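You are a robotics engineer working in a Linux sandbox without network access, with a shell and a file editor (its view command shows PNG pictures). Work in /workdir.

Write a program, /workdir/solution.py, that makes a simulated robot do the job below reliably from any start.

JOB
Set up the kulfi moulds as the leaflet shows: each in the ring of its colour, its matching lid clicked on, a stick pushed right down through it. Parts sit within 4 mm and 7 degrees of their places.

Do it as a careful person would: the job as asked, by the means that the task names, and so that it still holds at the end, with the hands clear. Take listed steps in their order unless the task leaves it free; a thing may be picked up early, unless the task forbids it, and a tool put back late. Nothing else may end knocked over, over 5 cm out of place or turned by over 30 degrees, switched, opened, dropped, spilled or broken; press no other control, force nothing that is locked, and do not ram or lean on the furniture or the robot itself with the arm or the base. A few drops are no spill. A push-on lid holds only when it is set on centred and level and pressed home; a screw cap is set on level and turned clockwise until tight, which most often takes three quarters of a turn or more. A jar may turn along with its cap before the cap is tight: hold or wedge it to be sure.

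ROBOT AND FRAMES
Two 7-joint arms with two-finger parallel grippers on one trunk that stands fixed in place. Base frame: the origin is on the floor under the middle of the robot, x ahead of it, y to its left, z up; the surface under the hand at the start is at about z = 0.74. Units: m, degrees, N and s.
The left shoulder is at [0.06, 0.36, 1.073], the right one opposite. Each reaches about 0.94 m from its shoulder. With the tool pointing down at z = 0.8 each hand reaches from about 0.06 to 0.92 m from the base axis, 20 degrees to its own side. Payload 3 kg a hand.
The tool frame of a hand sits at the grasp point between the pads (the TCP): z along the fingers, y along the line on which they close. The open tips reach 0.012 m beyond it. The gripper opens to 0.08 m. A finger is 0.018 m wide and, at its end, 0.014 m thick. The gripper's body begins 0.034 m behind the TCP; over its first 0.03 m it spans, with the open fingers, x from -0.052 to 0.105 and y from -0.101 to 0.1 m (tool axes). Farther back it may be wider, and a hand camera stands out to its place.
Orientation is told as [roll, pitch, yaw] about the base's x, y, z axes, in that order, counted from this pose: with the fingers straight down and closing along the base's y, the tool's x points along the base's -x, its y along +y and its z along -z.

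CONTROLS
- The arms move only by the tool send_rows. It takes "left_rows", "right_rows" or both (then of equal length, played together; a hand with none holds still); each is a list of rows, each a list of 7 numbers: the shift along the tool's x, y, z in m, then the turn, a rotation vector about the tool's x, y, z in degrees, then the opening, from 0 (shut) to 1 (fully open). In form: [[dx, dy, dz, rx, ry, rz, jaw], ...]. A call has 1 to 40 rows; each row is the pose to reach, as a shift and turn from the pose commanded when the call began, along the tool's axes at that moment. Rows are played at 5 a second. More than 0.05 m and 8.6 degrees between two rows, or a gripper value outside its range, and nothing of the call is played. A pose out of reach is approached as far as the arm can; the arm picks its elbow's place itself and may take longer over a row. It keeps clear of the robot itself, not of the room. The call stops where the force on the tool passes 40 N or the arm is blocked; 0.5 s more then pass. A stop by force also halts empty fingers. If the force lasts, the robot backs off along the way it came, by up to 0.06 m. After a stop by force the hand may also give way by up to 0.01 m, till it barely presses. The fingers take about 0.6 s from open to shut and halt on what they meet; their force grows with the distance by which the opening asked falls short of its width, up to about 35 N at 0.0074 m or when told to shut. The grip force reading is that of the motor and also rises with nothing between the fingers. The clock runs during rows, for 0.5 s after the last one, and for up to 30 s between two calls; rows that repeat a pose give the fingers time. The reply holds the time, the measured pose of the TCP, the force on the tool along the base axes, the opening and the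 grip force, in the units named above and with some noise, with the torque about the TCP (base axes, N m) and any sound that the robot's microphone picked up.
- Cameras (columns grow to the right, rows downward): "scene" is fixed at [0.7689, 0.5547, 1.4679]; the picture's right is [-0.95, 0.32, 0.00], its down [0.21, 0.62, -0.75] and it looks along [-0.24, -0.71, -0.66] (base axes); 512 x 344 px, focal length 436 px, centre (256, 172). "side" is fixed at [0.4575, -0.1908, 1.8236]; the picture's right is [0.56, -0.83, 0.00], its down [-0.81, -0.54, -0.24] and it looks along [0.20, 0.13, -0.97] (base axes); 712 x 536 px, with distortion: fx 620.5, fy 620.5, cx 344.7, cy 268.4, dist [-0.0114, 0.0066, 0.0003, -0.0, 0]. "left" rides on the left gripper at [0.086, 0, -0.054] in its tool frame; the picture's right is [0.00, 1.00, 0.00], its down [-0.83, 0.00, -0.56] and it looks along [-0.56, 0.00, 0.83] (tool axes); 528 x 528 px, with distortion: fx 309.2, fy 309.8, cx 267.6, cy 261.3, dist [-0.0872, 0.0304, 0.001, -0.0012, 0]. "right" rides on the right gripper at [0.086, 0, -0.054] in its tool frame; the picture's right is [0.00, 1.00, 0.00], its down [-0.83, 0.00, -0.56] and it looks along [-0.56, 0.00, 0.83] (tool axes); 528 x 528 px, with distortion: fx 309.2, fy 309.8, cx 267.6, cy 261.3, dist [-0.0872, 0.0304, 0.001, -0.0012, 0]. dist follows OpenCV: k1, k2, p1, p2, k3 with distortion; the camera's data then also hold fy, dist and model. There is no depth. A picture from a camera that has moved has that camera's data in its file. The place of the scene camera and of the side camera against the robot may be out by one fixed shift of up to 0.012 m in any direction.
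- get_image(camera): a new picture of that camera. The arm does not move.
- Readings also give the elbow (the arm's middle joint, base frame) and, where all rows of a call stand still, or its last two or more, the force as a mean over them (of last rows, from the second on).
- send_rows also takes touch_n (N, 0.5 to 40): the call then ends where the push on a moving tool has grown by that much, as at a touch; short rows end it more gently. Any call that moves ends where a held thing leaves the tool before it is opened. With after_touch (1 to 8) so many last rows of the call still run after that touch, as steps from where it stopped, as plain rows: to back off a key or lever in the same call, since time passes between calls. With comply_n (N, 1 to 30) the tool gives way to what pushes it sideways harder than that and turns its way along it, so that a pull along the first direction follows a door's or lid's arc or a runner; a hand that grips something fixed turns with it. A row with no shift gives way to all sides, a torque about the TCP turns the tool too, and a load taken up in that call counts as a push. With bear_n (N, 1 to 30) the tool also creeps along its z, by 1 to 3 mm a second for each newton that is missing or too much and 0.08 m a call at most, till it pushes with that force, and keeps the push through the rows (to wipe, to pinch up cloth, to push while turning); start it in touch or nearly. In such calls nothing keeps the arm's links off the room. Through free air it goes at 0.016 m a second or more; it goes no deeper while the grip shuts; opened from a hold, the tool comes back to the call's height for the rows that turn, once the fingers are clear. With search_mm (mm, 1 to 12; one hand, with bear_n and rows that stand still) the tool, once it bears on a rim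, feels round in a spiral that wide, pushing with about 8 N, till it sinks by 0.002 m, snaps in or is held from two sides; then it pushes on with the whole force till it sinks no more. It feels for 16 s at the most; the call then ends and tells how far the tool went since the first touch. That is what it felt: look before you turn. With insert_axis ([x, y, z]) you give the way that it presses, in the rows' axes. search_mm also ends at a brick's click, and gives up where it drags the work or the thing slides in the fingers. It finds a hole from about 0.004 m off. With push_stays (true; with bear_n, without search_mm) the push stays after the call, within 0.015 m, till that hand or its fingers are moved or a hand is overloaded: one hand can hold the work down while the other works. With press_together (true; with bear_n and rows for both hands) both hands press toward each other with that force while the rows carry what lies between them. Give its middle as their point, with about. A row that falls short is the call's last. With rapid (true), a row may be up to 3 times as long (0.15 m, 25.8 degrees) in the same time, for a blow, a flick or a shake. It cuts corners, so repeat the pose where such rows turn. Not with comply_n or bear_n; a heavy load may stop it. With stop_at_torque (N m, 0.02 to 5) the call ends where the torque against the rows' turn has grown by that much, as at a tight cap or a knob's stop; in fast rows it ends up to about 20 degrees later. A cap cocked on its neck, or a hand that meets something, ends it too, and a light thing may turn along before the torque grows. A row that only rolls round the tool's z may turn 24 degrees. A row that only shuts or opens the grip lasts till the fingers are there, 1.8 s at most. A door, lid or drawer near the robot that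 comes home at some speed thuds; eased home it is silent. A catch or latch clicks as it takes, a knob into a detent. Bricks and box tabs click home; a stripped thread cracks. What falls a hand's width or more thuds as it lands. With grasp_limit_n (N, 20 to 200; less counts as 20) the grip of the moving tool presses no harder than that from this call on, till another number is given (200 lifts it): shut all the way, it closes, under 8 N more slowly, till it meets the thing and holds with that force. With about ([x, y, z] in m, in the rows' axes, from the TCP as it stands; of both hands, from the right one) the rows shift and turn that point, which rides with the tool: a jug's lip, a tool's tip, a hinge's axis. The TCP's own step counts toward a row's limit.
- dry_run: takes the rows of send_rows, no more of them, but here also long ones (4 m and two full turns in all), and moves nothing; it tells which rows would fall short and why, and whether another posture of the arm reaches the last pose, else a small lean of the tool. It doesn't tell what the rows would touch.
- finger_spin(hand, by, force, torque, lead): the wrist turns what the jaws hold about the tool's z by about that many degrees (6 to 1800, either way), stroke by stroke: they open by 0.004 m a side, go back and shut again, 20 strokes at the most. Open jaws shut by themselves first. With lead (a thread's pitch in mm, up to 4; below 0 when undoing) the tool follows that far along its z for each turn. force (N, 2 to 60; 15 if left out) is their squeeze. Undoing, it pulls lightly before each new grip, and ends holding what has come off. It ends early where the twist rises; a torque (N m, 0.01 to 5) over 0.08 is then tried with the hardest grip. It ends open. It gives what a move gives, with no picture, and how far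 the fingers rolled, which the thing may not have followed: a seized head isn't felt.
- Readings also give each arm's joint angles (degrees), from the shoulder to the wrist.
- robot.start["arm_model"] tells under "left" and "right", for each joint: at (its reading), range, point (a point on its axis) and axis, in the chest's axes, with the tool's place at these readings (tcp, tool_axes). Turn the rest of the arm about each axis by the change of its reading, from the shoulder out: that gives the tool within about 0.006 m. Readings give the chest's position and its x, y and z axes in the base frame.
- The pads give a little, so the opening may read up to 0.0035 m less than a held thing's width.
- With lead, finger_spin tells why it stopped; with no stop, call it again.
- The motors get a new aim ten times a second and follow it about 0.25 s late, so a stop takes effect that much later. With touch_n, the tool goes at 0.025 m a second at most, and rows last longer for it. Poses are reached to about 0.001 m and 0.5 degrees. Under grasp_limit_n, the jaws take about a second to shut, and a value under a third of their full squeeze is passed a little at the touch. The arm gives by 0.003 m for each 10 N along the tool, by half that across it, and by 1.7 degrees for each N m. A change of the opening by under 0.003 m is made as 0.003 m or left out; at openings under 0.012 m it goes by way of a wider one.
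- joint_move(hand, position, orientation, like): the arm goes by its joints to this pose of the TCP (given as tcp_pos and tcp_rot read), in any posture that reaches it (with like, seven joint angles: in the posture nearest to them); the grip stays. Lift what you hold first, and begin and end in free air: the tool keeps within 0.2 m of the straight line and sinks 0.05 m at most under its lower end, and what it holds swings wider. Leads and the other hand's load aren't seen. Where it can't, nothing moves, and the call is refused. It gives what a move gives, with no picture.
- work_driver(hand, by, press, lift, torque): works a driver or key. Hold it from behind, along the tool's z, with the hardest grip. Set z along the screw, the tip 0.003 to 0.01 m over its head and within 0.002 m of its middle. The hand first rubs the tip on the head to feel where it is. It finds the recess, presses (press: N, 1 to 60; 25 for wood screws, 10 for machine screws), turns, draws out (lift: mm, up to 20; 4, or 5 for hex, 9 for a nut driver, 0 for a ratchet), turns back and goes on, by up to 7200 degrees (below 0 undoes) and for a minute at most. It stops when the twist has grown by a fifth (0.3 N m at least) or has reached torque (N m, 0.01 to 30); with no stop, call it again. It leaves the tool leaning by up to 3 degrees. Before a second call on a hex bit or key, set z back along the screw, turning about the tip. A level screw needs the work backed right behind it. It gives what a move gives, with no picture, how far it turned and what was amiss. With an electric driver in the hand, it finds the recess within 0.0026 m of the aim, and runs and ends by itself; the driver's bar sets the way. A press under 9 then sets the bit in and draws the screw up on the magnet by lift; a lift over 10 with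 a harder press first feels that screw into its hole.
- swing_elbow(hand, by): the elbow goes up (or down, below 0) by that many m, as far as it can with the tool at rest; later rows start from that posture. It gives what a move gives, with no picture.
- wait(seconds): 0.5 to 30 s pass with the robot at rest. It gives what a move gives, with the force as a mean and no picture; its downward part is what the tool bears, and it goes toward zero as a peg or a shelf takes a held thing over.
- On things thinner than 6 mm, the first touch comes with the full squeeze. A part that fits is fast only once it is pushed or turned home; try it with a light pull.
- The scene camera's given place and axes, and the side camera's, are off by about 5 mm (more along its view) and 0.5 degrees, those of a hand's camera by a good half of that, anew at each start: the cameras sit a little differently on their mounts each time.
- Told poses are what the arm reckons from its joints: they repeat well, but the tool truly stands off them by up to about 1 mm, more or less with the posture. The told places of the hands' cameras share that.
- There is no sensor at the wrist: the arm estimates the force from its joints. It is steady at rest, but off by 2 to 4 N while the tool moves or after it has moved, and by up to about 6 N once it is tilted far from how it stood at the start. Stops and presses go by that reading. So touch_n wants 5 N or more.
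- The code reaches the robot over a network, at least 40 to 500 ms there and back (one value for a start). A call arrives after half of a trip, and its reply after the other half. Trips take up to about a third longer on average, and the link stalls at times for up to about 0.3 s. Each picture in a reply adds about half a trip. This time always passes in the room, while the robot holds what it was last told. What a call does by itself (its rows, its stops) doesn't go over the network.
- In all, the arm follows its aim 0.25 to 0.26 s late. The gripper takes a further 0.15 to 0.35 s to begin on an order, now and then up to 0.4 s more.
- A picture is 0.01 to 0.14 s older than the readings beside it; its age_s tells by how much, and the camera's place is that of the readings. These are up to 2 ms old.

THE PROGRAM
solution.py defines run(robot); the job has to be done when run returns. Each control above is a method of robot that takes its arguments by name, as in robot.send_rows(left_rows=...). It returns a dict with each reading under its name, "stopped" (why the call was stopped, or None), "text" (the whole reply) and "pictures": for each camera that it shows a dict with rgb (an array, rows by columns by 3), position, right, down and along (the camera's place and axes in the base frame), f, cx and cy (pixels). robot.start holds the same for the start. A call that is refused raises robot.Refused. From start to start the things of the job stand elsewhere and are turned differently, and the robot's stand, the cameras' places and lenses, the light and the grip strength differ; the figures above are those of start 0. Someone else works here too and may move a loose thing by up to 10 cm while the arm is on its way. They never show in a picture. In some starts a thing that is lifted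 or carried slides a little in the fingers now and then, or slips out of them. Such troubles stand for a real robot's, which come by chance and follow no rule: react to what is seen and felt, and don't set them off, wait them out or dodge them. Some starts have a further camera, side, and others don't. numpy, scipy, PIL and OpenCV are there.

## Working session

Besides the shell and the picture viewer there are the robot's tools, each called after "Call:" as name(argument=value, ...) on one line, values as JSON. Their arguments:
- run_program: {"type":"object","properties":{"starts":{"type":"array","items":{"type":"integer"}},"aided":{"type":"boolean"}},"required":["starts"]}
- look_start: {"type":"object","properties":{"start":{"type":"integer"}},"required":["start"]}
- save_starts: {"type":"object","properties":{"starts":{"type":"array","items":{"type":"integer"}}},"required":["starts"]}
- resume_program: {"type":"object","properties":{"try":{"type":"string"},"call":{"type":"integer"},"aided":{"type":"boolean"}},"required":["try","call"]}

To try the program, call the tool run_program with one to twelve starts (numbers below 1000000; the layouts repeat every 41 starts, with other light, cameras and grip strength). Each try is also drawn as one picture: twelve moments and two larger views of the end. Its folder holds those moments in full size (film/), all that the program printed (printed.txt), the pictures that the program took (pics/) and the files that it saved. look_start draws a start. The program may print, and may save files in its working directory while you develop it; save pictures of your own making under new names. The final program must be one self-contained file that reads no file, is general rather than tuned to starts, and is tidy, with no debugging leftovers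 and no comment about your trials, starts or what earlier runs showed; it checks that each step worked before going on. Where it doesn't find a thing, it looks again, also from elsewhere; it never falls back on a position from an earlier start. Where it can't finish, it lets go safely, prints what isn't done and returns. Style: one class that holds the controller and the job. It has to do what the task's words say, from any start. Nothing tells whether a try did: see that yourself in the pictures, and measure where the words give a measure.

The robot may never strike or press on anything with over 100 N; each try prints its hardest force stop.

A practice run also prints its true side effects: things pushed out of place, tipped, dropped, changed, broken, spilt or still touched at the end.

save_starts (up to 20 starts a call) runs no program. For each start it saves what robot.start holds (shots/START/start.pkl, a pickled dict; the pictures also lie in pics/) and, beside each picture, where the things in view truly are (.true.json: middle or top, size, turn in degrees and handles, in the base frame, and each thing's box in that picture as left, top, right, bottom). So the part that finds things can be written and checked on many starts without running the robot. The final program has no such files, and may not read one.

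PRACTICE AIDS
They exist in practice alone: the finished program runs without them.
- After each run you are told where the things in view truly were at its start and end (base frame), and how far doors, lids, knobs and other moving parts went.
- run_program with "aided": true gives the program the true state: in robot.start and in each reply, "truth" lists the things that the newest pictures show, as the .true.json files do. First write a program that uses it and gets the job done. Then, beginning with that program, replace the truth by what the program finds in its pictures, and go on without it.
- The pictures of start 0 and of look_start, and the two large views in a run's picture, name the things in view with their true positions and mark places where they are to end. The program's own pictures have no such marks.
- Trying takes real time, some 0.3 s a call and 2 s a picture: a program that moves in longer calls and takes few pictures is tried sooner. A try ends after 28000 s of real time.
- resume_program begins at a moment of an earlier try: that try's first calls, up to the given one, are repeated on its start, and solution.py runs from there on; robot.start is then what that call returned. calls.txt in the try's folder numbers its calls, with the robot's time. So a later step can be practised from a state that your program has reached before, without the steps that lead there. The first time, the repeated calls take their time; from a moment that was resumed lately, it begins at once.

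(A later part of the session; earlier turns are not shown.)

```bash
cd /workdir; cat src/b_see.py
```

```text
class KulfiJob:
    """The robot's controller, what it knows of the scene, and the job."""

    def __init__(self, robot):
        self.robot = robot
        self.reading = robot.start
        self.arms = {hand: self.describe_arm(hand) for hand in HANDS}
        self.balance = {}
        self.rack = None
        self.order = []
        self.fixtures = []
        self.holder_yaw = 0.0
        self.parts = []

    def describe_arm(self, hand):
        """The arm's dimensions from its model, and the state kept for its hand."""
        model = self.robot.start["arm_model"][hand]
        points, tcp = np.array(model["point"]), np.array(model["tcp"])
        along = np.array(model["tool_axes"][2])
        wrist = tcp - points[5]
        return SimpleNamespace(
            shoulder=points[1] + self.robot.start["chest position"],
            span=np.linalg.norm(points[3] - points[1]) + np.linalg.norm(points[4] - points[3]),
            length=wrist @ along, offset=np.linalg.norm(np.cross(wrist, along)),
            side=1.0 if hand == "left" else -1.0, roll_range=model["range"][6],
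            yaw=0.0, opening=FULL_OPENING, squeeze=200, parked=False, held=None, grasp=None, grip=None, setbacks=0,
            mounts=[], camera_error=np.zeros(6))

    # ---------------------------------------------------------------- pictures

    def look(self, camera):
        return self.make_view(camera, self.robot.get_image(camera=camera)["pictures"][camera])

    def make_view(self, camera, picture):
        """Prepares a picture: colour masks, edge features, hidden pixels and the camera's pose."""
        image = cv2.GaussianBlur(picture["rgb"].astype(np.float32), (0, 0), 0.7)
        image = (image * self.white_balance(camera, image)).astype(np.float32)
        hue, saturation, value = cv2.split(cv2.cvtColor(image, cv2.COLOR_RGB2HSV))
        hue = (hue + 105.0) % 360.0 - 105.0
        masks = {colour: (hue > low) & (hue < high) & (saturation > least) & (value > 8)
                 for colour, (low, high, least) in HUES.items()}
        reddish = hue + 40.0 * saturation > 25.0
        masks["red"] &= reddish
        masks["pink"] &= ~reddish
        wood = (hue > 24) & (hue < 38) & (saturation > 0.3) & (saturation < 0.6)
        red, green, blue = cv2.split(image)
        hidden = np.ones(hue.shape, np.float32)
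        hidden[5:-5, 5:-5] = 0.0
        view = SimpleNamespace(
            told=(np.array(picture["position"], float),
                  np.array([picture["right"], picture["down"], picture["along"]], float).T),
            focal=np.array([picture["f"], picture.get("fy", picture["f"])]),
            centre=np.array([picture["cx"], picture["cy"]]),
            distortion=np.array(picture.get("dist", np.zeros(5)), float),
            masks={colour: mask.astype(np.float32) for colour, mask in masks.items()},
            features=cv2.merge([red - green, green - blue, (red + green + blue) / 4.5])
            * np.float32(110.0 / np.median(value)),
            value=value / np.median(value[wood] if wood.sum() > 1000 else value), hidden=hidden)
        view.position, view.axes = view.told
        if camera in HANDS:
            self.mount_view(camera, view)
        return view

    def white_balance(self, camera, image):
        """Channel gains that give the board its usual colour, taken once for each camera."""
        if camera not in self.balance:
            hue, saturation, _ = cv2.split(cv2.cvtColor(image, cv2.COLOR_RGB2HSV))
            wood = image[(hue > 18) & (hue < 40) & (saturation > 0.3) & (saturation < 0.66)]
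            if len(wood) < 0.03 * hue.size:
                return np.ones(3)
            self.balance[camera] = WOOD_RGB / np.median(wood / wood[:, 1:2], axis=0)
        return self.balance[camera]

    def mount_view(self, hand, view):
        """Gives a hand camera's view its corrected pose and the tool's, and hides the fingers."""
        arm = self.arms[hand]
        position, axes = self.measured(hand)
        arm.mounts.append(np.column_stack([axes.T @ view.axes, axes.T @ (view.position - position)]))
        mount = np.mean(arm.mounts, axis=0)
        view.tool = view.axes @ mount[:, :3].T
        view.tcp = view.position - view.tool @ mount[:, 3]
        view.position, view.axes = self.true_camera(view, arm.camera_error)
        if arm.held:
            self.carry_along(hand, view.tcp, view.tool)
        corners = [np.array(list(itertools.product(*zip(*box))))
                   for box in finger_boxes(self.reading[hand + "_grip_width"])]
        corners.append(np.array(list(itertools.product((-0.02, 0.02), (-0.1, 0.1), (-0.06, -0.036)))))
        fingers = painted(view, [view.tcp + box @ view.tool.T for box in corners], grow=3)
        view.hidden = np.maximum(view.hidden, fingers)

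    @staticmethod
    def true_camera(view, error):
        position, axes = view.told
        return position + axes @ error[:3], axes @ turned(error[3:])

    # ---------------------------------------------------------------- the rack

    @staticmethod
    def ring_centres(rack):
        """The six rings' centres for a rack pose [x, y, yaw]."""
        return (np.append(rack[:2], PLATE) + RING_SLOTS[:, :1] * heading(rack[2])
                + RING_SLOTS[:, 1:] * heading(rack[2] + 90.0))

    def seat(self, part):
        """Where the foot of a part belongs."""
        return np.append(self.ring_centres(self.rack)[part.ring, :2], SHAPES[part.kind].seat)

    def spot_rack(self, views):
        """Seeks the grid of six coloured rings, and reads each ring's colour."""
        cell = 0.003
        xs, ys = (np.arange(low, high, cell) for low, high in WORK_SPACE.T[:2])
        plane = np.stack(np.broadcast_arrays(xs[:, None], ys, PLATE), axis=-1)
        distance = cell * np.hypot(*np.mgrid[-12:13, -12:13])
        band, hole = np.abs(distance - 0.026) < 0.004, distance < 0.016
        kernel = (band / band.sum() - hole / hole.sum()).astype(np.float32)
        ringness = np.zeros((len(COLOURS),) + plane.shape[:2], np.float32)
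        for view in views:
            pixels = project(view, plane)
            for layer, colour in zip(ringness, COLOURS):
                np.maximum(layer, cv2.filter2D(sample(view.masks[colour], pixels), -1, kernel), out=layer)
        any_ring, best = ringness.max(axis=0), (0.0, None, None)
        for yaw in np.arange(-90.0, 90.0, 3.0):
            slots = np.round(self.ring_centres([0.0, 0.0, yaw])[:, :2] / cell).astype(int)
            total = sum(np.roll(any_ring, -slot, axis=(0, 1)) for slot in slots) / len(slots)
            i, j = np.unravel_index(total.argmax(), total.shape)
            if total[i, j] > best[0]:
                best = (total[i, j], np.array([xs[i], ys[j], yaw]), slots + [i, j])
        if best[0] < 0.45:
            return False
        self.rack = best[1]
        if not self.order:
            shares = ringness[:, best[2][:, 0], best[2][:, 1]].T
            self.order = [COLOURS[k] for k in linear_sum_assignment(shares, maximize=True)[1]]
        return True

    def fit_rack(self, views, reaches, camera_error=None):
        """Refines the rack's pose on the rings' edges; given a camera error, refines that too."""
        centre = np.append(self.rack[:2], PLATE)
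        rings = [circle(ring, UP, RING_RADIUS, 40) for ring in self.ring_centres(self.rack)]

        def pixels(view, ring, x):
            if camera_error is not None:
                view.position, view.axes = self.true_camera(view, camera_error + x[5:])
            return project(view, centre + [x[0], x[1], 0.0] + (ring - centre) @ turned(x[2:5]).T)

        def marks(x):
            return [(view, loop_normals(pixels(view, ring, x)), colour,
                     lambda x, view=view, ring=ring: pixels(view, ring, x))
                    for view in views for ring, colour in zip(rings, self.order)]

        spread = [0.01, 0.01, 0.0003, 0.0003, 0.05] + [0.003] * 3 + [0.005] * 3
        x, support = fit_edges(marks, spread[:5] if camera_error is None else spread, reaches)
        if support < 0.45:
            return False
        self.rack = self.rack + [x[0], x[1], np.degrees(x[4])]
        if camera_error is not None:
            camera_error += x[5:]
        return True

    # ---------------------------------------------------------------- the parts

    def in_state(self, *states):
        return [part for part in self.parts if part.state in states]

    def unblocked(self, view, part):
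        """The view with the parts hidden that are held or may stand before this one."""
        def distance(other):
            ends = other.foot, other.foot + SHAPES[other.kind].length * other.axis
            return np.linalg.norm(max(ends, key=lambda end: end[2]) - view.position)

        return without(view, [other for other in self.in_state("loose", "held", "set") if other.name != part.name and (
            other.state == "held" or part.foot is not None and other.kind != "stick"
            and distance(other) < distance(part) and np.linalg.norm(middle(other) - middle(part)) > 0.03)])

    def unexplained(self, view, part, states=("set",)):
        """Like unblocked, with the part's ring and other parts of its colour hidden too."""
        view = without(self.unblocked(view, part), [other for other in self.in_state(*states)
                                                    if other.colour == part.colour and other.name != part.name])
        for centre, colour in zip(self.ring_centres(self.rack), self.order):
            if colour == part.colour:
                ring = (painted(view, [circle(centre, UP, RING_RADIUS + 0.002)], 2)
                        - painted(view, [circle(centre, UP, RING_RADIUS - 0.014)]))
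                view.hidden = np.maximum(view.hidden, ring)
        return view

    def locate_standing(self, views, part, near=np.inf):
        """Seeks a mould or lid that stands on the board; where it is found, notes its pose."""
        best, best_score, tried = None, 0.62, []
        rival_kind = "lid" if part.kind == "mould" else "mould"
        for view in views:
            view = self.unexplained(view, changed(part, foot=None))
            for pixel in patches(view, part.colour):
                guess = stand_on_patch(view, part, pixel)
                if (near < np.inf and np.linalg.norm(guess.foot - part.foot) > near
                        or any(np.linalg.norm(guess.foot - foot) < 0.003 for foot in tried)):
                    continue
                tried.append(guess.foot)
                open_views = [self.unexplained(other, guess) for other in views]
                score = agreement(open_views, guess)
                if score > best_score and score > agreement(
                        open_views, stand_on_patch(view, changed(part, kind=rival_kind), pixel)):
                    best, best_score = guess, score
        return best is not None and self.note(
            part, fit_loose([self.unblocked(view, best) for view in views], best, 0.008), 0.4)

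    @staticmethod
    def note(part, fitted, least_support):
        """Takes over the pose of a fit that enough edges support."""
        if fitted.support < least_support:
            return False
        part.foot, part.axis = fitted.foot, fitted.axis
        if part.state == "lost":
            part.state = "loose"
        return True

    def patch_guesses(self, views, part):
        """Poses of any attitude in which a mould or lid explains patches seen in several views."""
        known = ("loose", "set")
        sightings = [[(view, pixel) for pixel in patches(self.unexplained(view, changed(part, foot=None), known),
                                                         part.colour)] for view in views]
        pairs = [pair for lists in itertools.combinations(sightings, 2) for pair in itertools.product(*lists)]
        centres, axes, half = [], directions(70), SHAPES[part.kind].length / 2.0
        for centre, miss in sorted(map(triangulate, pairs), key=lambda found: found[1]):
            if miss > 0.008 or not in_work_space(centre) or any(np.linalg.norm(centre - old) < 0.03 for old in centres):
                continue
            centres.append(centre)
            guesses = [changed(part, foot=centre - half * axis, axis=axis) for axis in axes]
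            open_views = [self.unexplained(view, guesses[0], known) for view in views]
            scores = np.array([agreement(open_views, guess) for guess in guesses])
            for _ in range(2):
                if scores.max() > 0.2:
                    guess = guesses[scores.argmax()]
                    scores[np.abs(axes @ guess.axis) > 0.7] = 0.0
                    climbed = [climb(open_views, start) for start in (guess, reversed_part(guess))]
                    yield from (guess for guess in climbed if agreement(open_views, guess) > 0.5)

    def locate_tumbled(self, views, part, place):
        """Seeks a part in any attitude, at any height; where it is found, notes its pose."""
        if part.kind == "stick":
            blank = changed(part, foot=None)
            guesses = stick_guesses([self.unexplained(view, blank, ("loose", "set")) for view in views], part, place)
        else:
            guesses = self.patch_guesses(views, part)
        fits = [fit_part([self.unblocked(view, guess) for view in views], guess,
                         0.006 * np.eye(3), 0.1 * crosswise(guess.axis)) for guess in guesses]
        fits = [changed(fit, support=fit.support - 0.12 * (part.kind == "stick" and lowest(fit) > BOARD + 0.004))
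                for fit in fits if lowest(fit) > TABLE - 0.005]
        return bool(fits) and self.note(part, max(fits, key=lambda fit: fit.support + 0.05 * fit.axis[2]), 0.5)

    def spot_standing_sticks(self, views):
        """The upright sticks, outside the rack, that several views agree on."""
        cell, shape = 0.002, SHAPES["stick"]
        xs, ys = (np.arange(centre - 0.3, centre + 0.3, cell) for centre in self.rack[:2])
        votes, voters = np.zeros((len(xs), len(ys))), np.zeros((len(xs), len(ys)))
        for view in views:
            lines = thin_lines(view)
            for share in [*np.linspace(0.35, 0.96, 7), 1.06, 1.12]:
                level = np.stack(np.broadcast_arrays(xs[:, None], ys, BOARD + share * shape.length), axis=-1)
                pixels = project(view, level)
                shown = 1.0 - sample(view.hidden, pixels, outside=1.0)
                votes += shown * sample(lines, pixels) * (1.0 if share < 1.0 else -1.0)
                voters += shown * (share < 1.0)
        score, sticks = cv2.GaussianBlur(votes / (voters + 5.0), (0, 0), 0.7), []
        for centre in self.ring_centres(self.rack):
            score[np.hypot(xs[:, None] - centre[0], ys - centre[1]) < RING_PITCH * 0.75] = 0.0
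        while len(sticks) < len(COLOURS) and score.max() > 0.3:
            i, j = np.unravel_index(score.argmax(), score.shape)
            score[np.hypot(xs[:, None] - xs[i], ys - ys[j]) < 0.028] = 0.0
            guess = SimpleNamespace(kind="stick", colour="bamboo", foot=np.array([xs[i], ys[j], BOARD]), axis=UP)
            stick = fit_standing_stick(views, guess, 0.003)
            if stick.support > 0.45:
                sticks.append(stick)
        return sticks
```

```bash
cd /workdir; cat src/c_move.py
```

```text
    # ---------------------------------------------------------------- motion

    def measured(self, hand):
        """The tool's position, and its axes as columns."""
        turn = Rotation.from_euler("xyz", self.reading[hand + "_tcp_rot"], degrees=True)
        return np.array(self.reading[hand + "_tcp_pos"]), turn.as_matrix() @ TOOL_DOWN

    def pose(self, hand):
        position, axes = self.measured(hand)
        yaw = bearing(axes[:, 1]) - 90.0
        yaw += 360.0 * round((self.arms[hand].yaw - yaw) / 360.0)
        return np.array([*position, yaw, np.degrees(np.arctan2(axes[:, 2] @ heading(yaw), -axes[2, 2]))])

    def height(self, hand):
        return self.reading[hand + "_tcp_pos"][2]

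    def push(self, hand):
        """The upward force on the tool."""
        return self.reading[hand + "_contact_force"][2]

    def send(self, hand, rows, **options):
        """Plays rows of shift and turn, and tells whether they were stopped."""
        arm = self.arms[hand]
        rows = [[*map(float, row), arm.opening / FULL_OPENING] for row in rows]
        self.reading = self.robot.send_rows(**{hand + "_rows": rows}, **options)
        arm.yaw = self.pose(hand)[3]
        for holder in HANDS:
            if self.arms[holder].held:
                self.carry_along(holder, *self.measured(holder))
                self.check_hold(holder)
        return bool(self.reading["stopped"])

    def carry_along(self, hand, position, axes):
        """Places the held part according to a pose of the tool."""
        arm = self.arms[hand]
        arm.held.foot, arm.held.axis = position + axes @ arm.grip[0], axes @ arm.grip[1]

    def check_hold(self, hand):
        arm = self.arms[hand]
        if (self.reading[hand + "_grip_width"] < 0.5 * arm.grasp.hold.width
                or "left the tool" in (self.reading["stopped"] or "")):
            part, arm.held = arm.held, None
            part.state = "lost"
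            raise RuntimeError(f"the {part.name} slipped out of the fingers")

    def follow(self, hand, way, step=0.035, **options):
        """Moves through free air along some poses, and checks that the last one is reached."""
        poses = [self.pose(hand)]
        for goal in way:
            change = goal - poses[-1]
            count = max(np.linalg.norm(change[:3]) / step, np.linalg.norm(change[3:]) / 8.0, 1.0)
            poses.extend(np.linspace(poses[-1], goal, int(np.ceil(count)) + 1)[1:])
        poses = poses[1:] + poses[-1:]
        while poses:
            (position, axes), start = self.measured(hand), self.pose(hand)
            batch = list(itertools.takewhile(lambda pose: np.abs(pose - start)[3:].sum() < 130.0, poses[:40]))
            poses = poses[len(batch):]
            if self.send(hand, [[*(axes.T @ (pose[:3] - position)),
                                 *Rotation.from_matrix(axes.T @ tool_axes(pose)).as_rotvec(degrees=True)]
                                for pose in batch], grasp_limit_n=self.arms[hand].squeeze, **options):
                raise RuntimeError("the arm was stopped on its way")
        miss = self.pose(hand) - way[-1]
        if np.linalg.norm(miss[:3]) > 0.005 or np.abs(miss[3:]).max() > 3.0:
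            raise RuntimeError("the arm fell short")

    def shift(self, hand, vector, step=0.005, **options):
        """Shifts the commanded pose without turning it, and tells whether that was stopped."""
        count = int(np.clip(np.ceil(np.linalg.norm(vector) / step), 1, 38))
        local = self.measured(hand)[1].T @ vector
        shares = np.minimum(np.arange(1, count + 3) / count, 1.0)
        return self.send(hand, [[*(share * local), 0.0, 0.0, 0.0] for share in shares], **options)

    def travel(self, hand, goal):
        self.make_ready(hand)
        self.go_over(hand, goal)

    def make_ready(self, hand):
        """Takes the other hand out of the way, and this arm out of a twisted posture."""
        self.park(other_hand(hand))
        if self.twist(hand) > (100.0 if self.arms[hand].held else 55.0):
            self.park(hand)

    def twist(self, hand):
        """How far the upper arm is rolled out of its usual posture."""
        return abs(self.reading[hand + "_joint angles"][2])

    def park(self, hand):
        """Takes a hand to its own side, and its arm into the posture that it started in."""
        arm = self.arms[hand]
        if arm.parked:
            return
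        place = np.array([0.40, 0.45 * arm.side, 1.05, 0.0, 0.0])
        try:
            self.go_over(hand, place)
        finally:
            if self.twist(hand) > 25.0 and self.height(hand) > 0.98:
                self.reading = self.robot.joint_move(hand=hand, position=place[:3].tolist(), orientation=[0.0, 0.0, 0.0],
                                                     like=list(self.robot.start[hand + "_joint angles"]))
                arm.yaw = 0.0
        arm.parked = True

    def go_over(self, hand, goal):
        """Goes up, across and down to a pose."""
        self.arms[hand].parked = False
        start = self.pose(hand)
        change = goal - start
        count = int(np.ceil(max(np.linalg.norm(change[:2]) / 0.032, np.linalg.norm(change[3:]) / 7.5, 1.0)))
        way = np.linspace(start, goal, count + 1)
        height = max(self.clear_height(hand, pose) for pose in way)
        way[:, 2] = np.linspace(max(start[2], height), max(goal[2], height), count + 1)
        if way[0, 2] > start[2] + 0.004:
            self.follow(hand, [self.within_reach(hand, way[0])], step=0.025)
        self.follow(hand, [self.within_reach(hand, pose) for pose in way[1:]])
        if way[-1, 2] > goal[2] + 0.001:
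            self.follow(hand, [self.within_reach(hand, goal)], step=0.025)

    def grip(self, part, grasp):
        """Shuts the fingers on a part, which lines up with them, and checks that they hold it."""
        hand, arm, hold = grasp.hand, self.arms[grasp.hand], grasp.hold
        arm.opening, arm.squeeze = 0.0, SHAPES[part.kind].squeeze
        for _ in range(3):
            self.send(hand, np.zeros((5, 6)), grasp_limit_n=arm.squeeze)
            if self.reading[hand + "_grasp_force"] > 14.0:
                break
        if abs(self.reading[hand + "_grip_width"] - hold.width) > min(0.005, 0.5 * hold.width):
            self.release(hand, hold.opening)
            self.shift(hand, LOW_HOVER * way_out(part, grasp), step=0.01)
            raise RuntimeError(f"the fingers did not close on the {part.name}")
        position, axes = self.measured(hand)
        covered = (position - part.foot) @ part.axis
        nearest, axis = np.array([part.foot + covered * part.axis - position, part.axis]) @ axes * [1.0, 0.0, 1.0]
        arm.held, arm.grasp, arm.grip = part, grasp, (nearest - covered * unit(axis), unit(axis))
        part.state, part.jammed, arm.setbacks = "held", False, 0

    def release(self, hand, opening):
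        arm = self.arms[hand]
        if arm.held:
            arm.held.state, arm.held = "loose", None
        arm.opening = opening
        for _ in range(3):
            self.send(hand, np.zeros((3, 6)))
            if self.reading[hand + "_grip_width"] > opening - 0.002:
                return

    def unload(self, hand, slack):
        """Eases off till the tool barely presses."""
        for _ in range(4):
            excess = self.push(hand) - slack - 2.0
            if excess < 2.0:
                return
            self.shift(hand, ARM_GIVE * excess * UP, step=0.004)

    # ---------------------------------------------------------------- planning

    def stretch(self, hand, pose):
        """How far a pose takes the wrist from the shoulder, less the arm's full span."""
        arm, along = self.arms[hand], tool_axes(pose)[:, 2]
        reach = pose[:3] - arm.length * along - arm.shoulder
        return np.linalg.norm(reach - arm.offset * unit(reach - (reach @ along) * along)) - arm.span

    def within_reach(self, hand, pose):
        """The pose, drawn toward the shoulder as far as needed."""
        inward = unit((self.arms[hand].shoulder - pose[:3]) * [1.0, 1.0, 0.0])
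        for _ in range(3):
            pose = shifted(pose, inward * max(self.stretch(hand, pose) + SPARE_REACH, 0.0))
        return pose

    def facing(self, hand, point):
        """The yaw from a shoulder to a point."""
        return bearing(point[:2] - self.arms[hand].shoulder[:2])

    def obstacles(self, parts):
        """Some parts, the fixtures and the rack as columns."""
        rack = [] if self.rack is None else [[*self.rack, *RACK_HALF_SIZE, 0.0, PLATE]]
        return [column for part in parts for column in columns(part)] + self.fixtures + rack + [FLOOR]

    def neighbours(self, part):
        """The other parts that stand or lie somewhere."""
        return [other for other in self.in_state("loose", "set") if other.name != part.name]

    def clear_height(self, hand, pose):
        """The least height at which the hand and its load pass safely over all beneath a pose."""
        arm = self.arms[hand]
        points = pose[:3] + hand_points(round(max(arm.opening, self.reading[hand + "_grip_width"]), 2)) @ tool_axes(pose).T
        if arm.held:
            load = pose[:3] + np.vstack(solid_points(arm.held.kind, *arm.grip, 12)) @ tool_axes(pose).T
            points = np.vstack([points, load - 0.5 * SHAPES[arm.held.kind].top.depths[0] * UP])
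        beside, above = column_offsets(points, self.obstacles(self.in_state("loose", "set")))
        over_moulds = points[:, 2].min() - BOARD - SHAPES["mould"].length
        return pose[2] + TRAVEL_GAP - min(above[beside < TRAVEL_GAP].min(), over_moulds)

    def pose_cost(self, hand, pose, opening, rise, parts, movable=()):
        """How awkward a working pose among some parts is, to be reached by the way rise.

        Also returns those of the movable parts that would have to make room first.
        """
        arm = self.arms[hand]
        spare = -max(self.stretch(hand, pose), self.stretch(hand, shifted(pose, rise)))
        roll = arm.side * (pose[3] - self.facing(hand, pose))
        margin = 12.0 + 1.2 * abs(pose[4] * np.sin(np.radians(roll)))
        if spare < SPARE_REACH or not arm.roll_range[0] + margin < roll < arm.roll_range[1] - margin:
            return np.inf, []
        beside, above = column_offsets(pose[:3] + hand_points(opening) @ tool_axes(pose).T, self.obstacles(parts))
        gaps = np.hypot(np.maximum(beside, 0.0), np.maximum(above, 0.0)).min(axis=0)
        owners = [part for part in parts for _ in SHAPES[part.kind].pieces]
        blockers = {part.name: part for part, gap in zip(owners, gaps) if gap < 0.0035 and part.name in movable}
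        gap = np.delete(gaps, [k for k, part in enumerate(owners) if part.name in blockers]).min()
        if gap < 0.002:
            return np.inf, []
        return ((0.012 / min(gap, 0.016)) ** 2 + max(0.0, 0.035 - spare) / 0.01 + abs(roll) / 120.0
                + DETOUR_COST * len(blockers), list(blockers.values()))

    def grasp_cost(self, part, grasp, movable=()):
        """The pose cost of a grasp; for a fallen stick, the fingertips may touch what it lies on."""
        pose = shifted(grasp_pose(part, grasp), 0.005 * UP * (grasp.hold is SHAPES["stick"].base))
        return self.pose_cost(grasp.hand, pose, grasp.hold.opening, HOVER * way_out(part, grasp),
                              self.neighbours(part), movable)

    def best_placing(self, hand, part, grip):
        """The cost and yaw of the easiest way to set a gripped part in its place."""
        shape = SHAPES[part.kind]
        parts = [other for other in self.neighbours(part) if other.state != "set" or other.ring != part.ring]
        return min((self.pose_cost(hand, holding_pose(grip, self.seat(part), yaw), shape.top.release,
                                   shape.rise * UP, parts)[0] + abs(yaw - self.arms[hand].yaw) / 240.0, yaw)
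                   for yaw in YAWS)

    def grasps(self, part):
        """The ways to take a part, each with a cost for how it lies in the fingers then."""
        shape, upright = SHAPES[part.kind], lean(part.axis) < 20.0
        holds = [(shape.top, shape.top.depths[0])] + [(shape.base, depth) for depth in shape.base.depths if not upright]
        ends = [part, reversed_part(part)] if part.kind == "stick" and not upright else [part]
        yaws = YAWS if upright else YAWS + bearing(part.axis) % 10.0
        for (hold, depth), end, yaw, tilt in itertools.product(holds, ends, yaws, TILTS):
            axis = end.axis @ tool_axes([0.0, 0.0, 0.0, yaw, tilt])
            twist, grasp = np.degrees(np.arcsin(abs(axis[1]))), SimpleNamespace(
                hold=hold, depth=depth, yaw=yaw, tilt=tilt, pitch=pitch(axis), reverse=end is not part)
            cost = abs(tilt) / 8.0 + (twist / 15.0) ** 2
            if hold is shape.top:
                fits = twist < 12.0 and abs(grasp.pitch) < 30.0
                cost += 2.0 * np.sin(np.radians(yaw - self.holder_yaw)) ** 4 * (part.kind == "stick")
            else:
                fits = twist < 35.0 and tilt < 15.0 and abs(grasp.pitch) > 56.0 and clears_palm(end, grasp)
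                cost += HAND_OVER_COST + DETOUR_COST * (grasp.pitch < 0.0) + 0.7 * hold.depths.index(depth)
            if fits:
                for hand, arm in self.arms.items():
                    yield changed(grasp, hand=hand, cost=cost + 0.7 * arm.parked + abs(yaw - arm.yaw) / 240.0)

    def plan(self, part, movable):
        """Chooses the grasp that makes taking and setting a part easiest, and names what is in its way."""
        @functools.lru_cache(maxsize=None)
        def placing(hand, angle):
            return min(self.best_placing(hand, part, top_grip(part.kind, angle))[0], DETOUR_COST)

        best, least = None, np.inf
        for grasp in sorted(self.grasps(part), key=lambda grasp: grasp.cost):
            if grasp.cost + 1.0 > least:
                break
            cost, blockers = self.grasp_cost(reversed_part(part) if grasp.reverse else part, grasp, movable)
            cost += grasp.cost
            if cost < least and grasp.hold is SHAPES[part.kind].top:
                cost += placing(grasp.hand, round(grasp.pitch / 3.5) * 3.5)
            if cost < least:
                best, least = changed(grasp, blockers=blockers), cost
        return best

    def drag_ways(self, part):
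        """The level ways along which a part can slide to a freer place, the best first."""
        obstacles, centre = self.obstacles(self.neighbours(part)), middle(part)
        points = np.vstack([centre + share * (np.vstack(solids(part, 12)) - centre) for share in (0.3, 0.65, 1.0)])

        def room(way):
            return np.maximum(*column_offsets(points + way, obstacles)).min()

        def worth(way):
            remoteness = min(np.linalg.norm((centre + way - arm.shoulder)[:2]) for arm in self.arms.values())
            return min(room(way), 0.06) - 0.1 * np.linalg.norm(way) - 0.3 * max(abs(remoteness - 0.55) - 0.12, 0.0)

        ways = [length * heading(bearing(part.axis) + angle) for angle in (0, 8, -8, 20, -20, 45, -45, 90)
                for length in (0.03, -0.03, 0.06, -0.06, 0.10, -0.10, 0.15, -0.15)]
        rolls = part.kind != "lid" and abs(part.axis[2]) < 0.9
        here = np.zeros(3)
        return sorted((way for way in ways if (not rolls or abs(np.cross(way, part.axis)[2]) < 0.022)
                       and worth(way) > worth(here) - 0.008
                       and all(room(share * way) > min(room(here), 0.0) - 0.004 for share in np.linspace(0.1, 1.0, 10))),
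                      key=worth, reverse=True)

    def plan_drag(self, part):
        """Chooses a hand, a pose in which its shut fingertips press on a part, and the way to draw it."""
        parts, starts = self.neighbours(part), []
        for hand, spot, yaw, tilt in itertools.product(HANDS, pressing_spots(part), YAWS, TILTS):
            pose = np.array([*spot, yaw, tilt])
            pose[:3] -= tool_axes(pose) @ [np.clip(tilt / 2000.0, -0.007, 0.007), 0.0, FINGERTIP]
            cost = self.pose_cost(hand, pose, 0.0, LOW_HOVER * UP, parts)[0] + abs(tilt) / 8.0
            if cost < np.inf:
                starts.append((cost, hand, pose))
        starts.sort(key=lambda start: start[0])
        for way, (_, hand, pose) in itertools.product(self.drag_ways(part)[:12], starts[:80]):
            if all(self.pose_cost(hand, shifted(pose, share * way), 0.0, LOW_HOVER * UP, parts)[0] < np.inf
                   for share in np.linspace(1.0, 0.125, 8)):
                return hand, pose, way
        return None
```

```bash
cd /workdir; cat src/d_job.py
```

```text
    # ---------------------------------------------------------------- finding things

    def look_at(self, hand, point, yaw, tilt=-12.0, height=0.30):
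        """Takes a picture with the point in the clear part of the hand camera's view."""
        pose = np.array([point[0], point[1], BOARD + height, yaw, tilt])
        pose[:3] -= heading(yaw) * (height * np.tan(np.radians(20.0 + tilt)) - 0.086)
        if not self.arms[hand].held:
            self.arms[hand].opening = FULL_OPENING
        self.travel(hand, pose)
        return self.look(hand)

    def look_round(self, hand, point, turn=0.0):
        """Takes pictures of a place from three sides."""
        facing, side = self.facing(hand, point) + turn, self.arms[hand].side
        stops = [(facing + side * yaw, height) for yaw, height in ((-100.0, 0.19), (-20.0, 0.23), (60.0, 0.19))]
        if abs(stops[0][0] - self.arms[hand].yaw) > abs(stops[-1][0] - self.arms[hand].yaw):
            stops.reverse()
        return [self.look_at(hand, point, yaw, 0.0, height) for yaw, height in stops]

    def nearer_hand(self, point):
        return self.holder() or min(HANDS, key=lambda hand: np.linalg.norm(point[:2] - self.arms[hand].shoulder[:2])
                                    + 0.08 * self.arms[hand].parked)

    def find_rack(self, views):
        """Seeks the rack in the given views, and then from above several places."""
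        places = [np.array([0.68, y]) for y in (0.0, -0.25, 0.25, -0.45, 0.45)]
        while not self.spot_rack(views):
            if not places:
                raise RuntimeError("the rack was not found")
            views = [self.look_at(self.nearer_hand(places[0]), places.pop(0), 0.0)]

    def measure_rack(self, hand, camera_error=None):
        """Measures the rack from three sides; given a camera error, refines that too."""
        for turn in (0.0, 20.0, -20.0):
            views = self.look_round(hand, self.rack, turn)
            if self.fit_rack([without(view, self.in_state("held", "set")) for view in views],
                             (12, 8, 4, 3, 2, 2), camera_error):
                for view in views:
                    view.position, view.axes = self.true_camera(view, self.arms[hand].camera_error)
                return views
            self.find_rack(views)
        raise RuntimeError("the rack's rings could not be made out")

    def survey(self):
        """Finds the rack and all parts, and how both hand cameras really sit."""
        self.find_rack([self.make_view(hand, self.robot.start["pictures"][hand]) for hand in HANDS])
        self.parts = [SimpleNamespace(name=f"{colour} ring's {kind}", kind=kind, ring=ring, state="lost", steps=0,
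                                      colour="bamboo" if kind == "stick" else colour, foot=None, axis=UP, jammed=False,
                                      stuck_at=None)
                      for kind in SHAPES for ring, colour in enumerate(self.order)]
        views = []
        for hand in reversed(HANDS):
            views += self.measure_rack(hand, self.arms[hand].camera_error)
            views += [self.look_at(hand, self.rack[:2] + [ahead, 0.22 * self.arms[hand].side], 0.0)
                      for ahead in (0.12, -0.01)]
        self.note_sticks(views)
        for part in self.parts * 2:
            if part.kind != "stick" and part.state == "lost":
                self.locate_standing(views, part)

    def note_sticks(self, views):
        """Hands the standing sticks that are not known yet to the rings that need one."""
        known = [part for part in self.in_state("loose") if part.kind == "stick"]
        found = sorted((stick for stick in self.spot_standing_sticks(views) if all(
            np.linalg.norm(middle(stick) - middle(part)) > 0.015 for part in known)), key=lambda stick: stick.foot[1])
        for part, stick in zip([part for part in self.in_state("lost") if part.kind == "stick"], found):
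            self.note(part, stick, 0.0)
        found = sorted(found + known, key=lambda stick: stick.foot[1])
        if len(found) > 3 and not self.fixtures:
            first, last = found[0].foot, found[-1].foot
            self.holder_yaw = yaw = bearing(last - first) - 90.0
            centre = (first + last) / 2.0
            self.fixtures = [[*centre[:2], yaw, 0.014, 0.12, 0.0, BOARD + HOLDER_HEIGHT]] + [
                [*(centre + (0.185 + 0.024 * step) * heading(yaw))[:2], yaw, 0.1, 0.22, 0.0,
                 TABLE + 0.04 * (step + 1)] for step in range(7)]

    def search(self, part):
        """Looks for a lost part: where it was last, and then all over the table."""
        last = self.rack[:2] if part.foot is None else middle(part)[:2]
        places = sorted((self.rack[:2] + offset for offset in SEARCH_OFFSETS), key=lambda xy: np.linalg.norm(xy - last))
        for place in [last] + places:
            for _ in range(2):
                views = self.look_round(self.nearer_hand(place), place, 20.0 * (part.steps % 3 - 1))
                if part.kind == "stick" and part.foot is None:
                    self.note_sticks(views)
                if part.state == "lost" and not self.locate_tumbled(views, part, place):
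                    break
                if np.linalg.norm(middle(part)[:2] - place) < 0.09:
                    return
                place, part.state = middle(part)[:2], "lost"
        part.steps += MAX_STEPS // 3
        raise RuntimeError(f"the {part.name} was not found")

    def refresh(self, view, centre):
        """Checks the standing moulds and lids round a place against a view, and follows moved ones."""
        for part in self.in_state("loose"):
            if part.kind != "stick" and lean(part.axis) < 8.0 and np.linalg.norm(part.foot[:2] - centre[:2]) < 0.2:
                score, share = likeness(self.unexplained(view, part), part)
                if share > 0.6 and score < 0.45 and not self.locate_standing([view], part, 0.14) and score < 0.15:
                    part.state = "lost"

    def sight(self, hand, part):
        """Looks at a part from the hand that is about to take it; true if it is still where it was."""
        view, before = self.look(hand), middle(part)
        if part.state == "loose":
            self.refresh(view, before)
        if part.state != "lost":
            reaches = (16, 8, 4, 2, 2) if part.state == "held" else (8, 4, 2, 2)
            if not self.note(part, fit_loose([self.unblocked(view, part)], part, 0.004, reaches), 0.4):
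                if part.state == "held":
                    raise RuntimeError(f"the {part.name} could not be made out in the other hand")
                part.state = "lost"
        return part.state != "lost" and np.linalg.norm(middle(part) - before) < 0.012

    # ---------------------------------------------------------------- taking a part

    def fetch(self, part, waiting=()):
        """Takes a part and lifts it, after putting aside what is in the way."""
        movable = [other.name for other in self.neighbours(part)
                   if other.state == "loose" and other.kind != "stick" and other.name not in waiting]
        for _ in range(8):
            if part.state == "lost":
                self.search(part)
                return
            grasp = self.plan(part, movable)
            if grasp is None:
                self.drag(part)
                return
            if grasp.blockers:
                self.fetch(grasp.blockers[0], [*waiting, part.name])
                self.put_aside()
                continue
            if grasp.reverse:
                part.foot, part.axis = reversed_part(part).foot, -part.axis
            self.make_ready(grasp.hand)
            if self.take(part, grasp):
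                self.shift(grasp.hand, (0.04 if part.kind == "stick" else 0.015) * way_out(part, grasp), step=0.008)
                return
        raise RuntimeError(f"the {part.name} could not be approached")

    def take(self, part, grasp):
        """Brings the fingers round a part, looking twice on the way, and grips; false if things have changed."""
        hand = grasp.hand

        def clear():
            return self.sight(hand, part) and self.grasp_cost(part, grasp)[0] < np.inf

        def hovering(distance):
            return shifted(grasp_pose(part, grasp), distance * way_out(part, grasp))

        self.arms[hand].opening = grasp.hold.opening
        self.go_over(hand, hovering(HOVER))
        if not clear():
            return False
        self.follow(hand, [hovering(LOW_HOVER)], step=0.015)
        if not clear():
            return False
        flat = grasp.hold is SHAPES["stick"].base
        goal, slack = hovering(-0.003 if flat else 0.0)[:3], self.push(hand)
        if self.shift(hand, goal - self.measured(hand)[0], step=0.004, touch_n=7.0):
            if np.linalg.norm(goal - self.measured(hand)[0]) > 0.006:
                self.shift(hand, LOW_HOVER * way_out(part, grasp), step=0.01)
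                raise RuntimeError(f"the hand met something on its way to the {part.name}")
            self.unload(hand, slack)
        self.grip(part, grasp)
        return True

    def drag(self, part):
        """Draws a part that cannot be gripped where it is into the open; else it waits till another is set."""
        plan = self.plan_drag(part)
        if plan is None:
            part.stuck_at = len(self.in_state("set"))
            raise RuntimeError(f"no hand can get at the {part.name}")
        hand, pose, way = plan
        self.arms[hand].opening = 0.0
        self.travel(hand, shifted(pose, LOW_HOVER * UP))
        if self.shift(hand, -(LOW_HOVER + 0.004) * UP, step=0.004, touch_n=5.0) and self.height(hand) > pose[2] + 0.008:
            way = np.zeros(3)
        else:
            self.shift(hand, way, step=0.004, bear_n=5.0)
        self.shift(hand, LOW_HOVER * UP, step=0.01)
        part.foot, part.state = part.foot + way, "lost"

    def holder(self):
        """The hand that holds a part, if any."""
        return next((hand for hand in HANDS if self.arms[hand].held), None)

    def hand_over(self):
        """Passes a part that is held by its base to the other hand, which takes it by its top end."""
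        giver, taker = self.holder(), other_hand(self.holder())
        arm = self.arms[giver]
        part, top, held_at = arm.held, SHAPES[arm.held.kind].top, pitch(arm.grip[1])
        wanted = min(TILTS, key=lambda angle: self.best_placing(taker, part, top_grip(part.kind, angle))[0]
                     + abs(angle) / 8.0 + max(0.0, 84.0 - held_at - angle, held_at + angle - 170.0))
        tilt = np.clip((held_at + wanted) / 2.0, 42.0, 85.0)
        self.travel(giver, np.array([*MEETING_POINT, -90.0 * arm.side, tilt]))
        grasp = SimpleNamespace(hand=taker, hold=top, depth=top.depths[0], yaw=90.0 * arm.side, tilt=tilt)
        if not self.take(part, grasp):
            raise RuntimeError(f"the {part.name} has shifted in the fingers")
        arm.held = None
        self.release(giver, arm.grasp.hold.opening)
        self.shift(giver, -0.08 * self.measured(giver)[1][:, 2], step=0.01)
        self.park(giver)

    def put_aside(self):
        """Sets the held part, if any, down on a free spot of the table before the board."""
        hand = self.holder()
        if hand is None:
            return
        arm, part = self.arms[hand], self.arms[hand].held
        others = [middle(other)[:2] for other in self.neighbours(part)]
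        spot = min((self.rack[:2] + [-0.19, y] for y in np.arange(-0.36, 0.37, 0.03)),
                   key=lambda xy: abs(xy[1] - 0.12 * arm.side)
                   + 10.0 * max([0.14 - np.linalg.norm(xy - other) for other in others] + [0.0]))
        tilt = pitch(arm.grip[1]) if arm.grasp.hold is SHAPES[part.kind].top else arm.grasp.tilt
        pose = np.array([*spot, TABLE + 0.035, self.facing(hand, spot) - 90.0 * arm.side, tilt])
        load = changed(part, foot=tool_axes(pose) @ arm.grip[0], axis=tool_axes(pose) @ arm.grip[1])
        self.travel(hand, shifted(pose, -np.append(middle(load)[:2], lowest(load))))
        slack = self.push(hand)
        self.shift(hand, -0.04 * UP, step=0.004, touch_n=6.0)
        self.unload(hand, slack)
        self.release(hand, arm.grasp.hold.opening)
        self.shift(hand, 0.07 * UP, step=0.015)
        self.sight(hand, part)

    # ---------------------------------------------------------------- setting a part

    def beneath(self, part):
        """The part that this one goes onto or into, if any."""
        index = [other.name for other in self.parts].index(part.name) - len(self.order)
        return self.parts[index] if index >= 0 else None

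    def entry(self, part):
        """The middle of the opening at which a part's foot enters."""
        base = self.beneath(part)
        if base is None:
            return self.ring_centres(self.rack)[part.ring]
        return base.foot + SHAPES[base.kind].length * base.axis

    def feel_grip(self, hand, view, near):
        """Measures how the held part sits between the fingers.

        A stick's tip only stands out well enough to be used when it is near its opening.
        """
        arm, part = self.arms[hand], self.arms[hand].held
        across, closing, along = view.tool.T
        if part.kind == "stick":
            slid = changed(part, foot=part.foot - stick_slide(view, part) * part.axis)
            fitted = fit_part([view], slid, [0.0005 * closing], [0.005 * across], view.tcp, (6, 4, 2, 2))
            swing = turned(np.radians(stick_swing(view, fitted.foot) * near) * closing)
            fitted.foot, fitted.axis = view.tcp + swing @ (fitted.foot - view.tcp), swing @ fitted.axis
        else:
            fitted = max((fit_part([view], changed(part, foot=part.foot - slide * part.axis),
                                   [0.001 * across, 0.0005 * closing, 0.003 * along], [0.04 * closing],
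                                   view.tcp, (12, 8, 4, 2, 2))
                          for slide in np.arange(0.0, arm.grasp.depth, 0.007)), key=lambda fit: fit.support)
        if fitted.support < 0.35:
            raise RuntimeError(f"the {part.name} could not be made out in the fingers")
        arm.grip = ((fitted.foot - view.tcp) @ view.tool, fitted.axis @ view.tool)
        self.carry_along(hand, view.tcp, view.tool)

    def fit_seated(self, views, part):
        """Fits a part that stands in the rack, where it can only lean a little."""
        above = self.entry(part)[2] + 0.003 if part.kind == "stick" else PLATE + 0.012
        return fit_part([self.unblocked(view, part) for view in views], part, np.diag([0.001, 0.001, 0.0004]),
                        0.02 * np.eye(3)[:2], self.ring_centres(self.rack)[part.ring], (6, 4, 2, 2), above)

    def sight_entry(self, view, part):
        """Measures the opening for a held part; false if it is not where it was."""
        base = self.beneath(part)
        if base is None:
            return self.fit_rack([without(view, self.in_state("held", "set"))], (8, 4, 2, 2))
        return self.note(base, self.fit_seated([view], base), 0.4)

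    def line_up(self, hand, part):
        """Brings the held part upright just over its opening."""
        arm = self.arms[hand]
        yaw = self.best_placing(hand, part, arm.grip)[1]
        self.travel(hand, holding_pose(arm.grip, self.entry(part) + SHAPES[part.kind].hover * UP, yaw))
        view = self.look(hand)
        self.feel_grip(hand, view, near=False)
        if not self.sight_entry(view, part):
            self.inspect()
            raise RuntimeError(f"the place for the {part.name} was not as expected")
        for _ in range(4):
            self.follow(hand, [holding_pose(arm.grip, self.entry(part) + 0.007 * UP, yaw)], step=0.015)
            self.feel_grip(hand, self.look(hand), near=True)
            offset = (self.entry(part) - part.foot) * [1.0, 1.0, 0.0]
            if np.linalg.norm(offset) < 0.002 and lean(part.axis) < 2.0:
                if np.linalg.norm(offset) > 0.0004:
                    self.shift(hand, offset)
                return
        raise RuntimeError(f"the {part.name} could not be lined up")

    def snapped(self):
        return "snap" in self.reading.get("heard", "")

    def bear_down(self, hand, part, home, slack):
        """Presses step by step till a lid snaps or a stick stands on the bottom, with the tool at the height home."""
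        for _ in range(14):
            if part.kind == "lid" and self.snapped():
                break
            height, force = self.height(hand), self.push(hand)
            stopped = self.shift(hand, -np.clip(height - home - 0.002, 0.003, 0.045) * UP,
                                 step=0.001 if part.kind == "lid" else 0.004)
            stalled = height - self.height(hand) < 0.0008 and self.push(hand) > force + 2.0
            if stopped or self.push(hand) - slack > 31.0 or part.kind == "stick" and stalled and height < home + 0.003:
                break
        snapped, left = self.snapped(), self.height(hand) - home
        self.unload(hand, slack)
        if part.kind == "stick":
            return abs(left) < 0.003
        return snapped or part.state != "held" and abs(left) < 0.0017

    def install(self, hand, part):
        """Sets the held part in its place, presses it home and lets go."""
        shape = SHAPES[part.kind]
        self.line_up(hand, part)
        slack = self.push(hand)
        self.shift(hand, (shape.entered - 0.008 - part.foot[2]) * UP, step=0.004, touch_n=6.0)
        entered = part.foot[2] < shape.entered or self.snapped()
        if not entered or part.kind == "stick" and abs(stick_swing(self.look(hand), self.entry(part)) - 1.0) > 3.5:
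            self.shift(hand, (self.entry(part)[2] + 0.012 - part.foot[2]) * UP)
            raise RuntimeError(f"the {part.name} did not enter")
        home = part.kind == "mould" or self.bear_down(hand, part, self.height(hand) + shape.seat - part.foot[2], slack)
        self.release(hand, shape.top.release)
        self.shift(hand, 0.07 * UP, step=0.015)
        if not home:
            raise RuntimeError(f"the {part.name} is not surely home")
        if not self.sits([self.look(hand)], part):
            raise RuntimeError(f"the {part.name} was not seen in its place")

    def is_entered(self, part):
        """Whether a part stands upright in its own opening."""
        return (np.linalg.norm(part.foot[:2] - self.seat(part)[:2]) < 0.005 and lean(part.axis) < 8.0
                and part.foot[2] < SHAPES[part.kind].entered + 0.004)

    def press_home(self, part):
        """Presses on the top of a lid or stick that is in its opening, with the fingers shut."""
        top, length = part.foot + SHAPES[part.kind].length * part.axis, SHAPES[part.kind].length
        parts = [other for other in self.neighbours(part) if other.ring != part.ring]
        poses = [np.array([*(top + FINGERTIP * UP + 0.004 * heading(yaw) * (part.kind == "stick")), yaw, 0.0])
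                 for yaw in YAWS]
        hand, pose = min(itertools.product(HANDS, poses),
                         key=lambda way: self.pose_cost(*way, 0.0, 0.07 * UP, parts)[0] + 0.7 * self.arms[way[0]].parked)
        self.arms[hand].opening = 0.0
        self.travel(hand, shifted(pose, 0.03 * UP))
        home, slack = self.seat(part)[2] + length + FINGERTIP, self.push(hand)
        self.shift(hand, (home - 0.004 - self.height(hand)) * UP, step=0.004, touch_n=6.0)
        pressed = self.bear_down(hand, part, home, slack)
        self.shift(hand, 0.04 * UP, step=0.01)
        if not pressed:
            part.state, part.jammed = "lost", part.kind == "lid"
            raise RuntimeError(f"the {part.name} did not go home")
        part.foot, part.axis, part.state = self.seat(part), UP, "set"

    def sits(self, views, part):
        """Whether the views show a part in its place; it counts as set if so, and else as lost."""
        fitted = self.fit_seated(views, changed(part, foot=self.seat(part), axis=UP))
        offset = middle(fitted) - self.seat(part) - SHAPES[part.kind].length / 2.0 * UP
        good = np.linalg.norm(offset) < 0.004 and lean(fitted.axis) < 7.0 and self.note(part, fitted, 0.35)
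        part.state = "set" if good else "lost"
        return good

    # ---------------------------------------------------------------- the job

    def inspect(self):
        """Measures the rack anew, and checks the topmost part that was set in each ring."""
        views = self.measure_rack(self.nearer_hand(self.rack))
        for part in self.in_state("set"):
            part.foot = self.seat(part)
        for ring in range(len(self.order)):
            for part in reversed(self.in_state("set")):
                if part.ring == ring and self.sits(views, part):
                    break

    def next_part(self):
        """The part to see to: a lost one first, and else the next in the leaflet's order."""
        due = [part for part in self.in_state("lost", "loose", "held")
               if part.steps < MAX_STEPS and part.stuck_at != len(self.in_state("set"))]
        ready = [part for part in due if not self.beneath(part) or self.beneath(part).state == "set"]
        lost = [part for part in due if part.state == "lost" and not self.holder()]
        return (lost + ready + [None])[0]

    def advance(self, part):
        """Takes the next step that brings a part nearer to its place."""
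        hand = self.holder()
        arm = self.arms.get(hand)
        if arm and (arm.held is not part or arm.setbacks > 2):
            self.put_aside()
        elif part.state == "lost":
            self.search(part)
        elif part.state == "loose" and (not self.is_entered(part) or part.jammed):
            self.fetch(part)
        elif part.state == "loose" and part.kind == "mould":
            part.state = "set"
        elif part.state == "loose":
            self.press_home(part)
        elif arm.grasp.hold is SHAPES[part.kind].base and arm.grasp.pitch > 0.0:
            self.hand_over()
        elif arm.grasp.hold is SHAPES[part.kind].top and self.best_placing(hand, part, arm.grip)[0] < np.inf:
            self.install(hand, part)
        else:
            self.put_aside()

    def attempt(self, action, *arguments):
        """Carries out an action, and tells whether it went without a setback."""
        try:
            action(*arguments)
            return True
        except (RuntimeError, self.robot.Refused) as setback:
            print(f"Setback: {setback}")
            for arm in self.arms.values():
                arm.setbacks += 1
            return False

    def set_up(self):
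        """Works through the parts, and again after each inspection that finds something amiss."""
        for _ in range(3):
            while self.next_part():
                part = self.next_part()
                part.steps += 1
                self.attempt(self.advance, part)
            self.attempt(self.put_aside)
            if self.attempt(self.inspect) and not self.in_state("lost", "loose"):
                return
            for part in self.in_state("lost", "loose"):
                if part.steps:
                    part.state, part.steps, part.stuck_at = "lost", MAX_STEPS // 2, None

    def run(self):
        if self.attempt(self.survey) or self.attempt(self.survey):
            self.set_up()
        self.attempt(self.put_aside)
        for hand in HANDS:
            self.attempt(self.park, hand)
        missing = [part.name for part in self.parts if part.state != "set"] if self.parts else ["everything"]
        print("Not done: " + ", ".join(missing) if missing else "All six moulds are set up.")


def run(robot):
    KulfiJob(robot).run()
```

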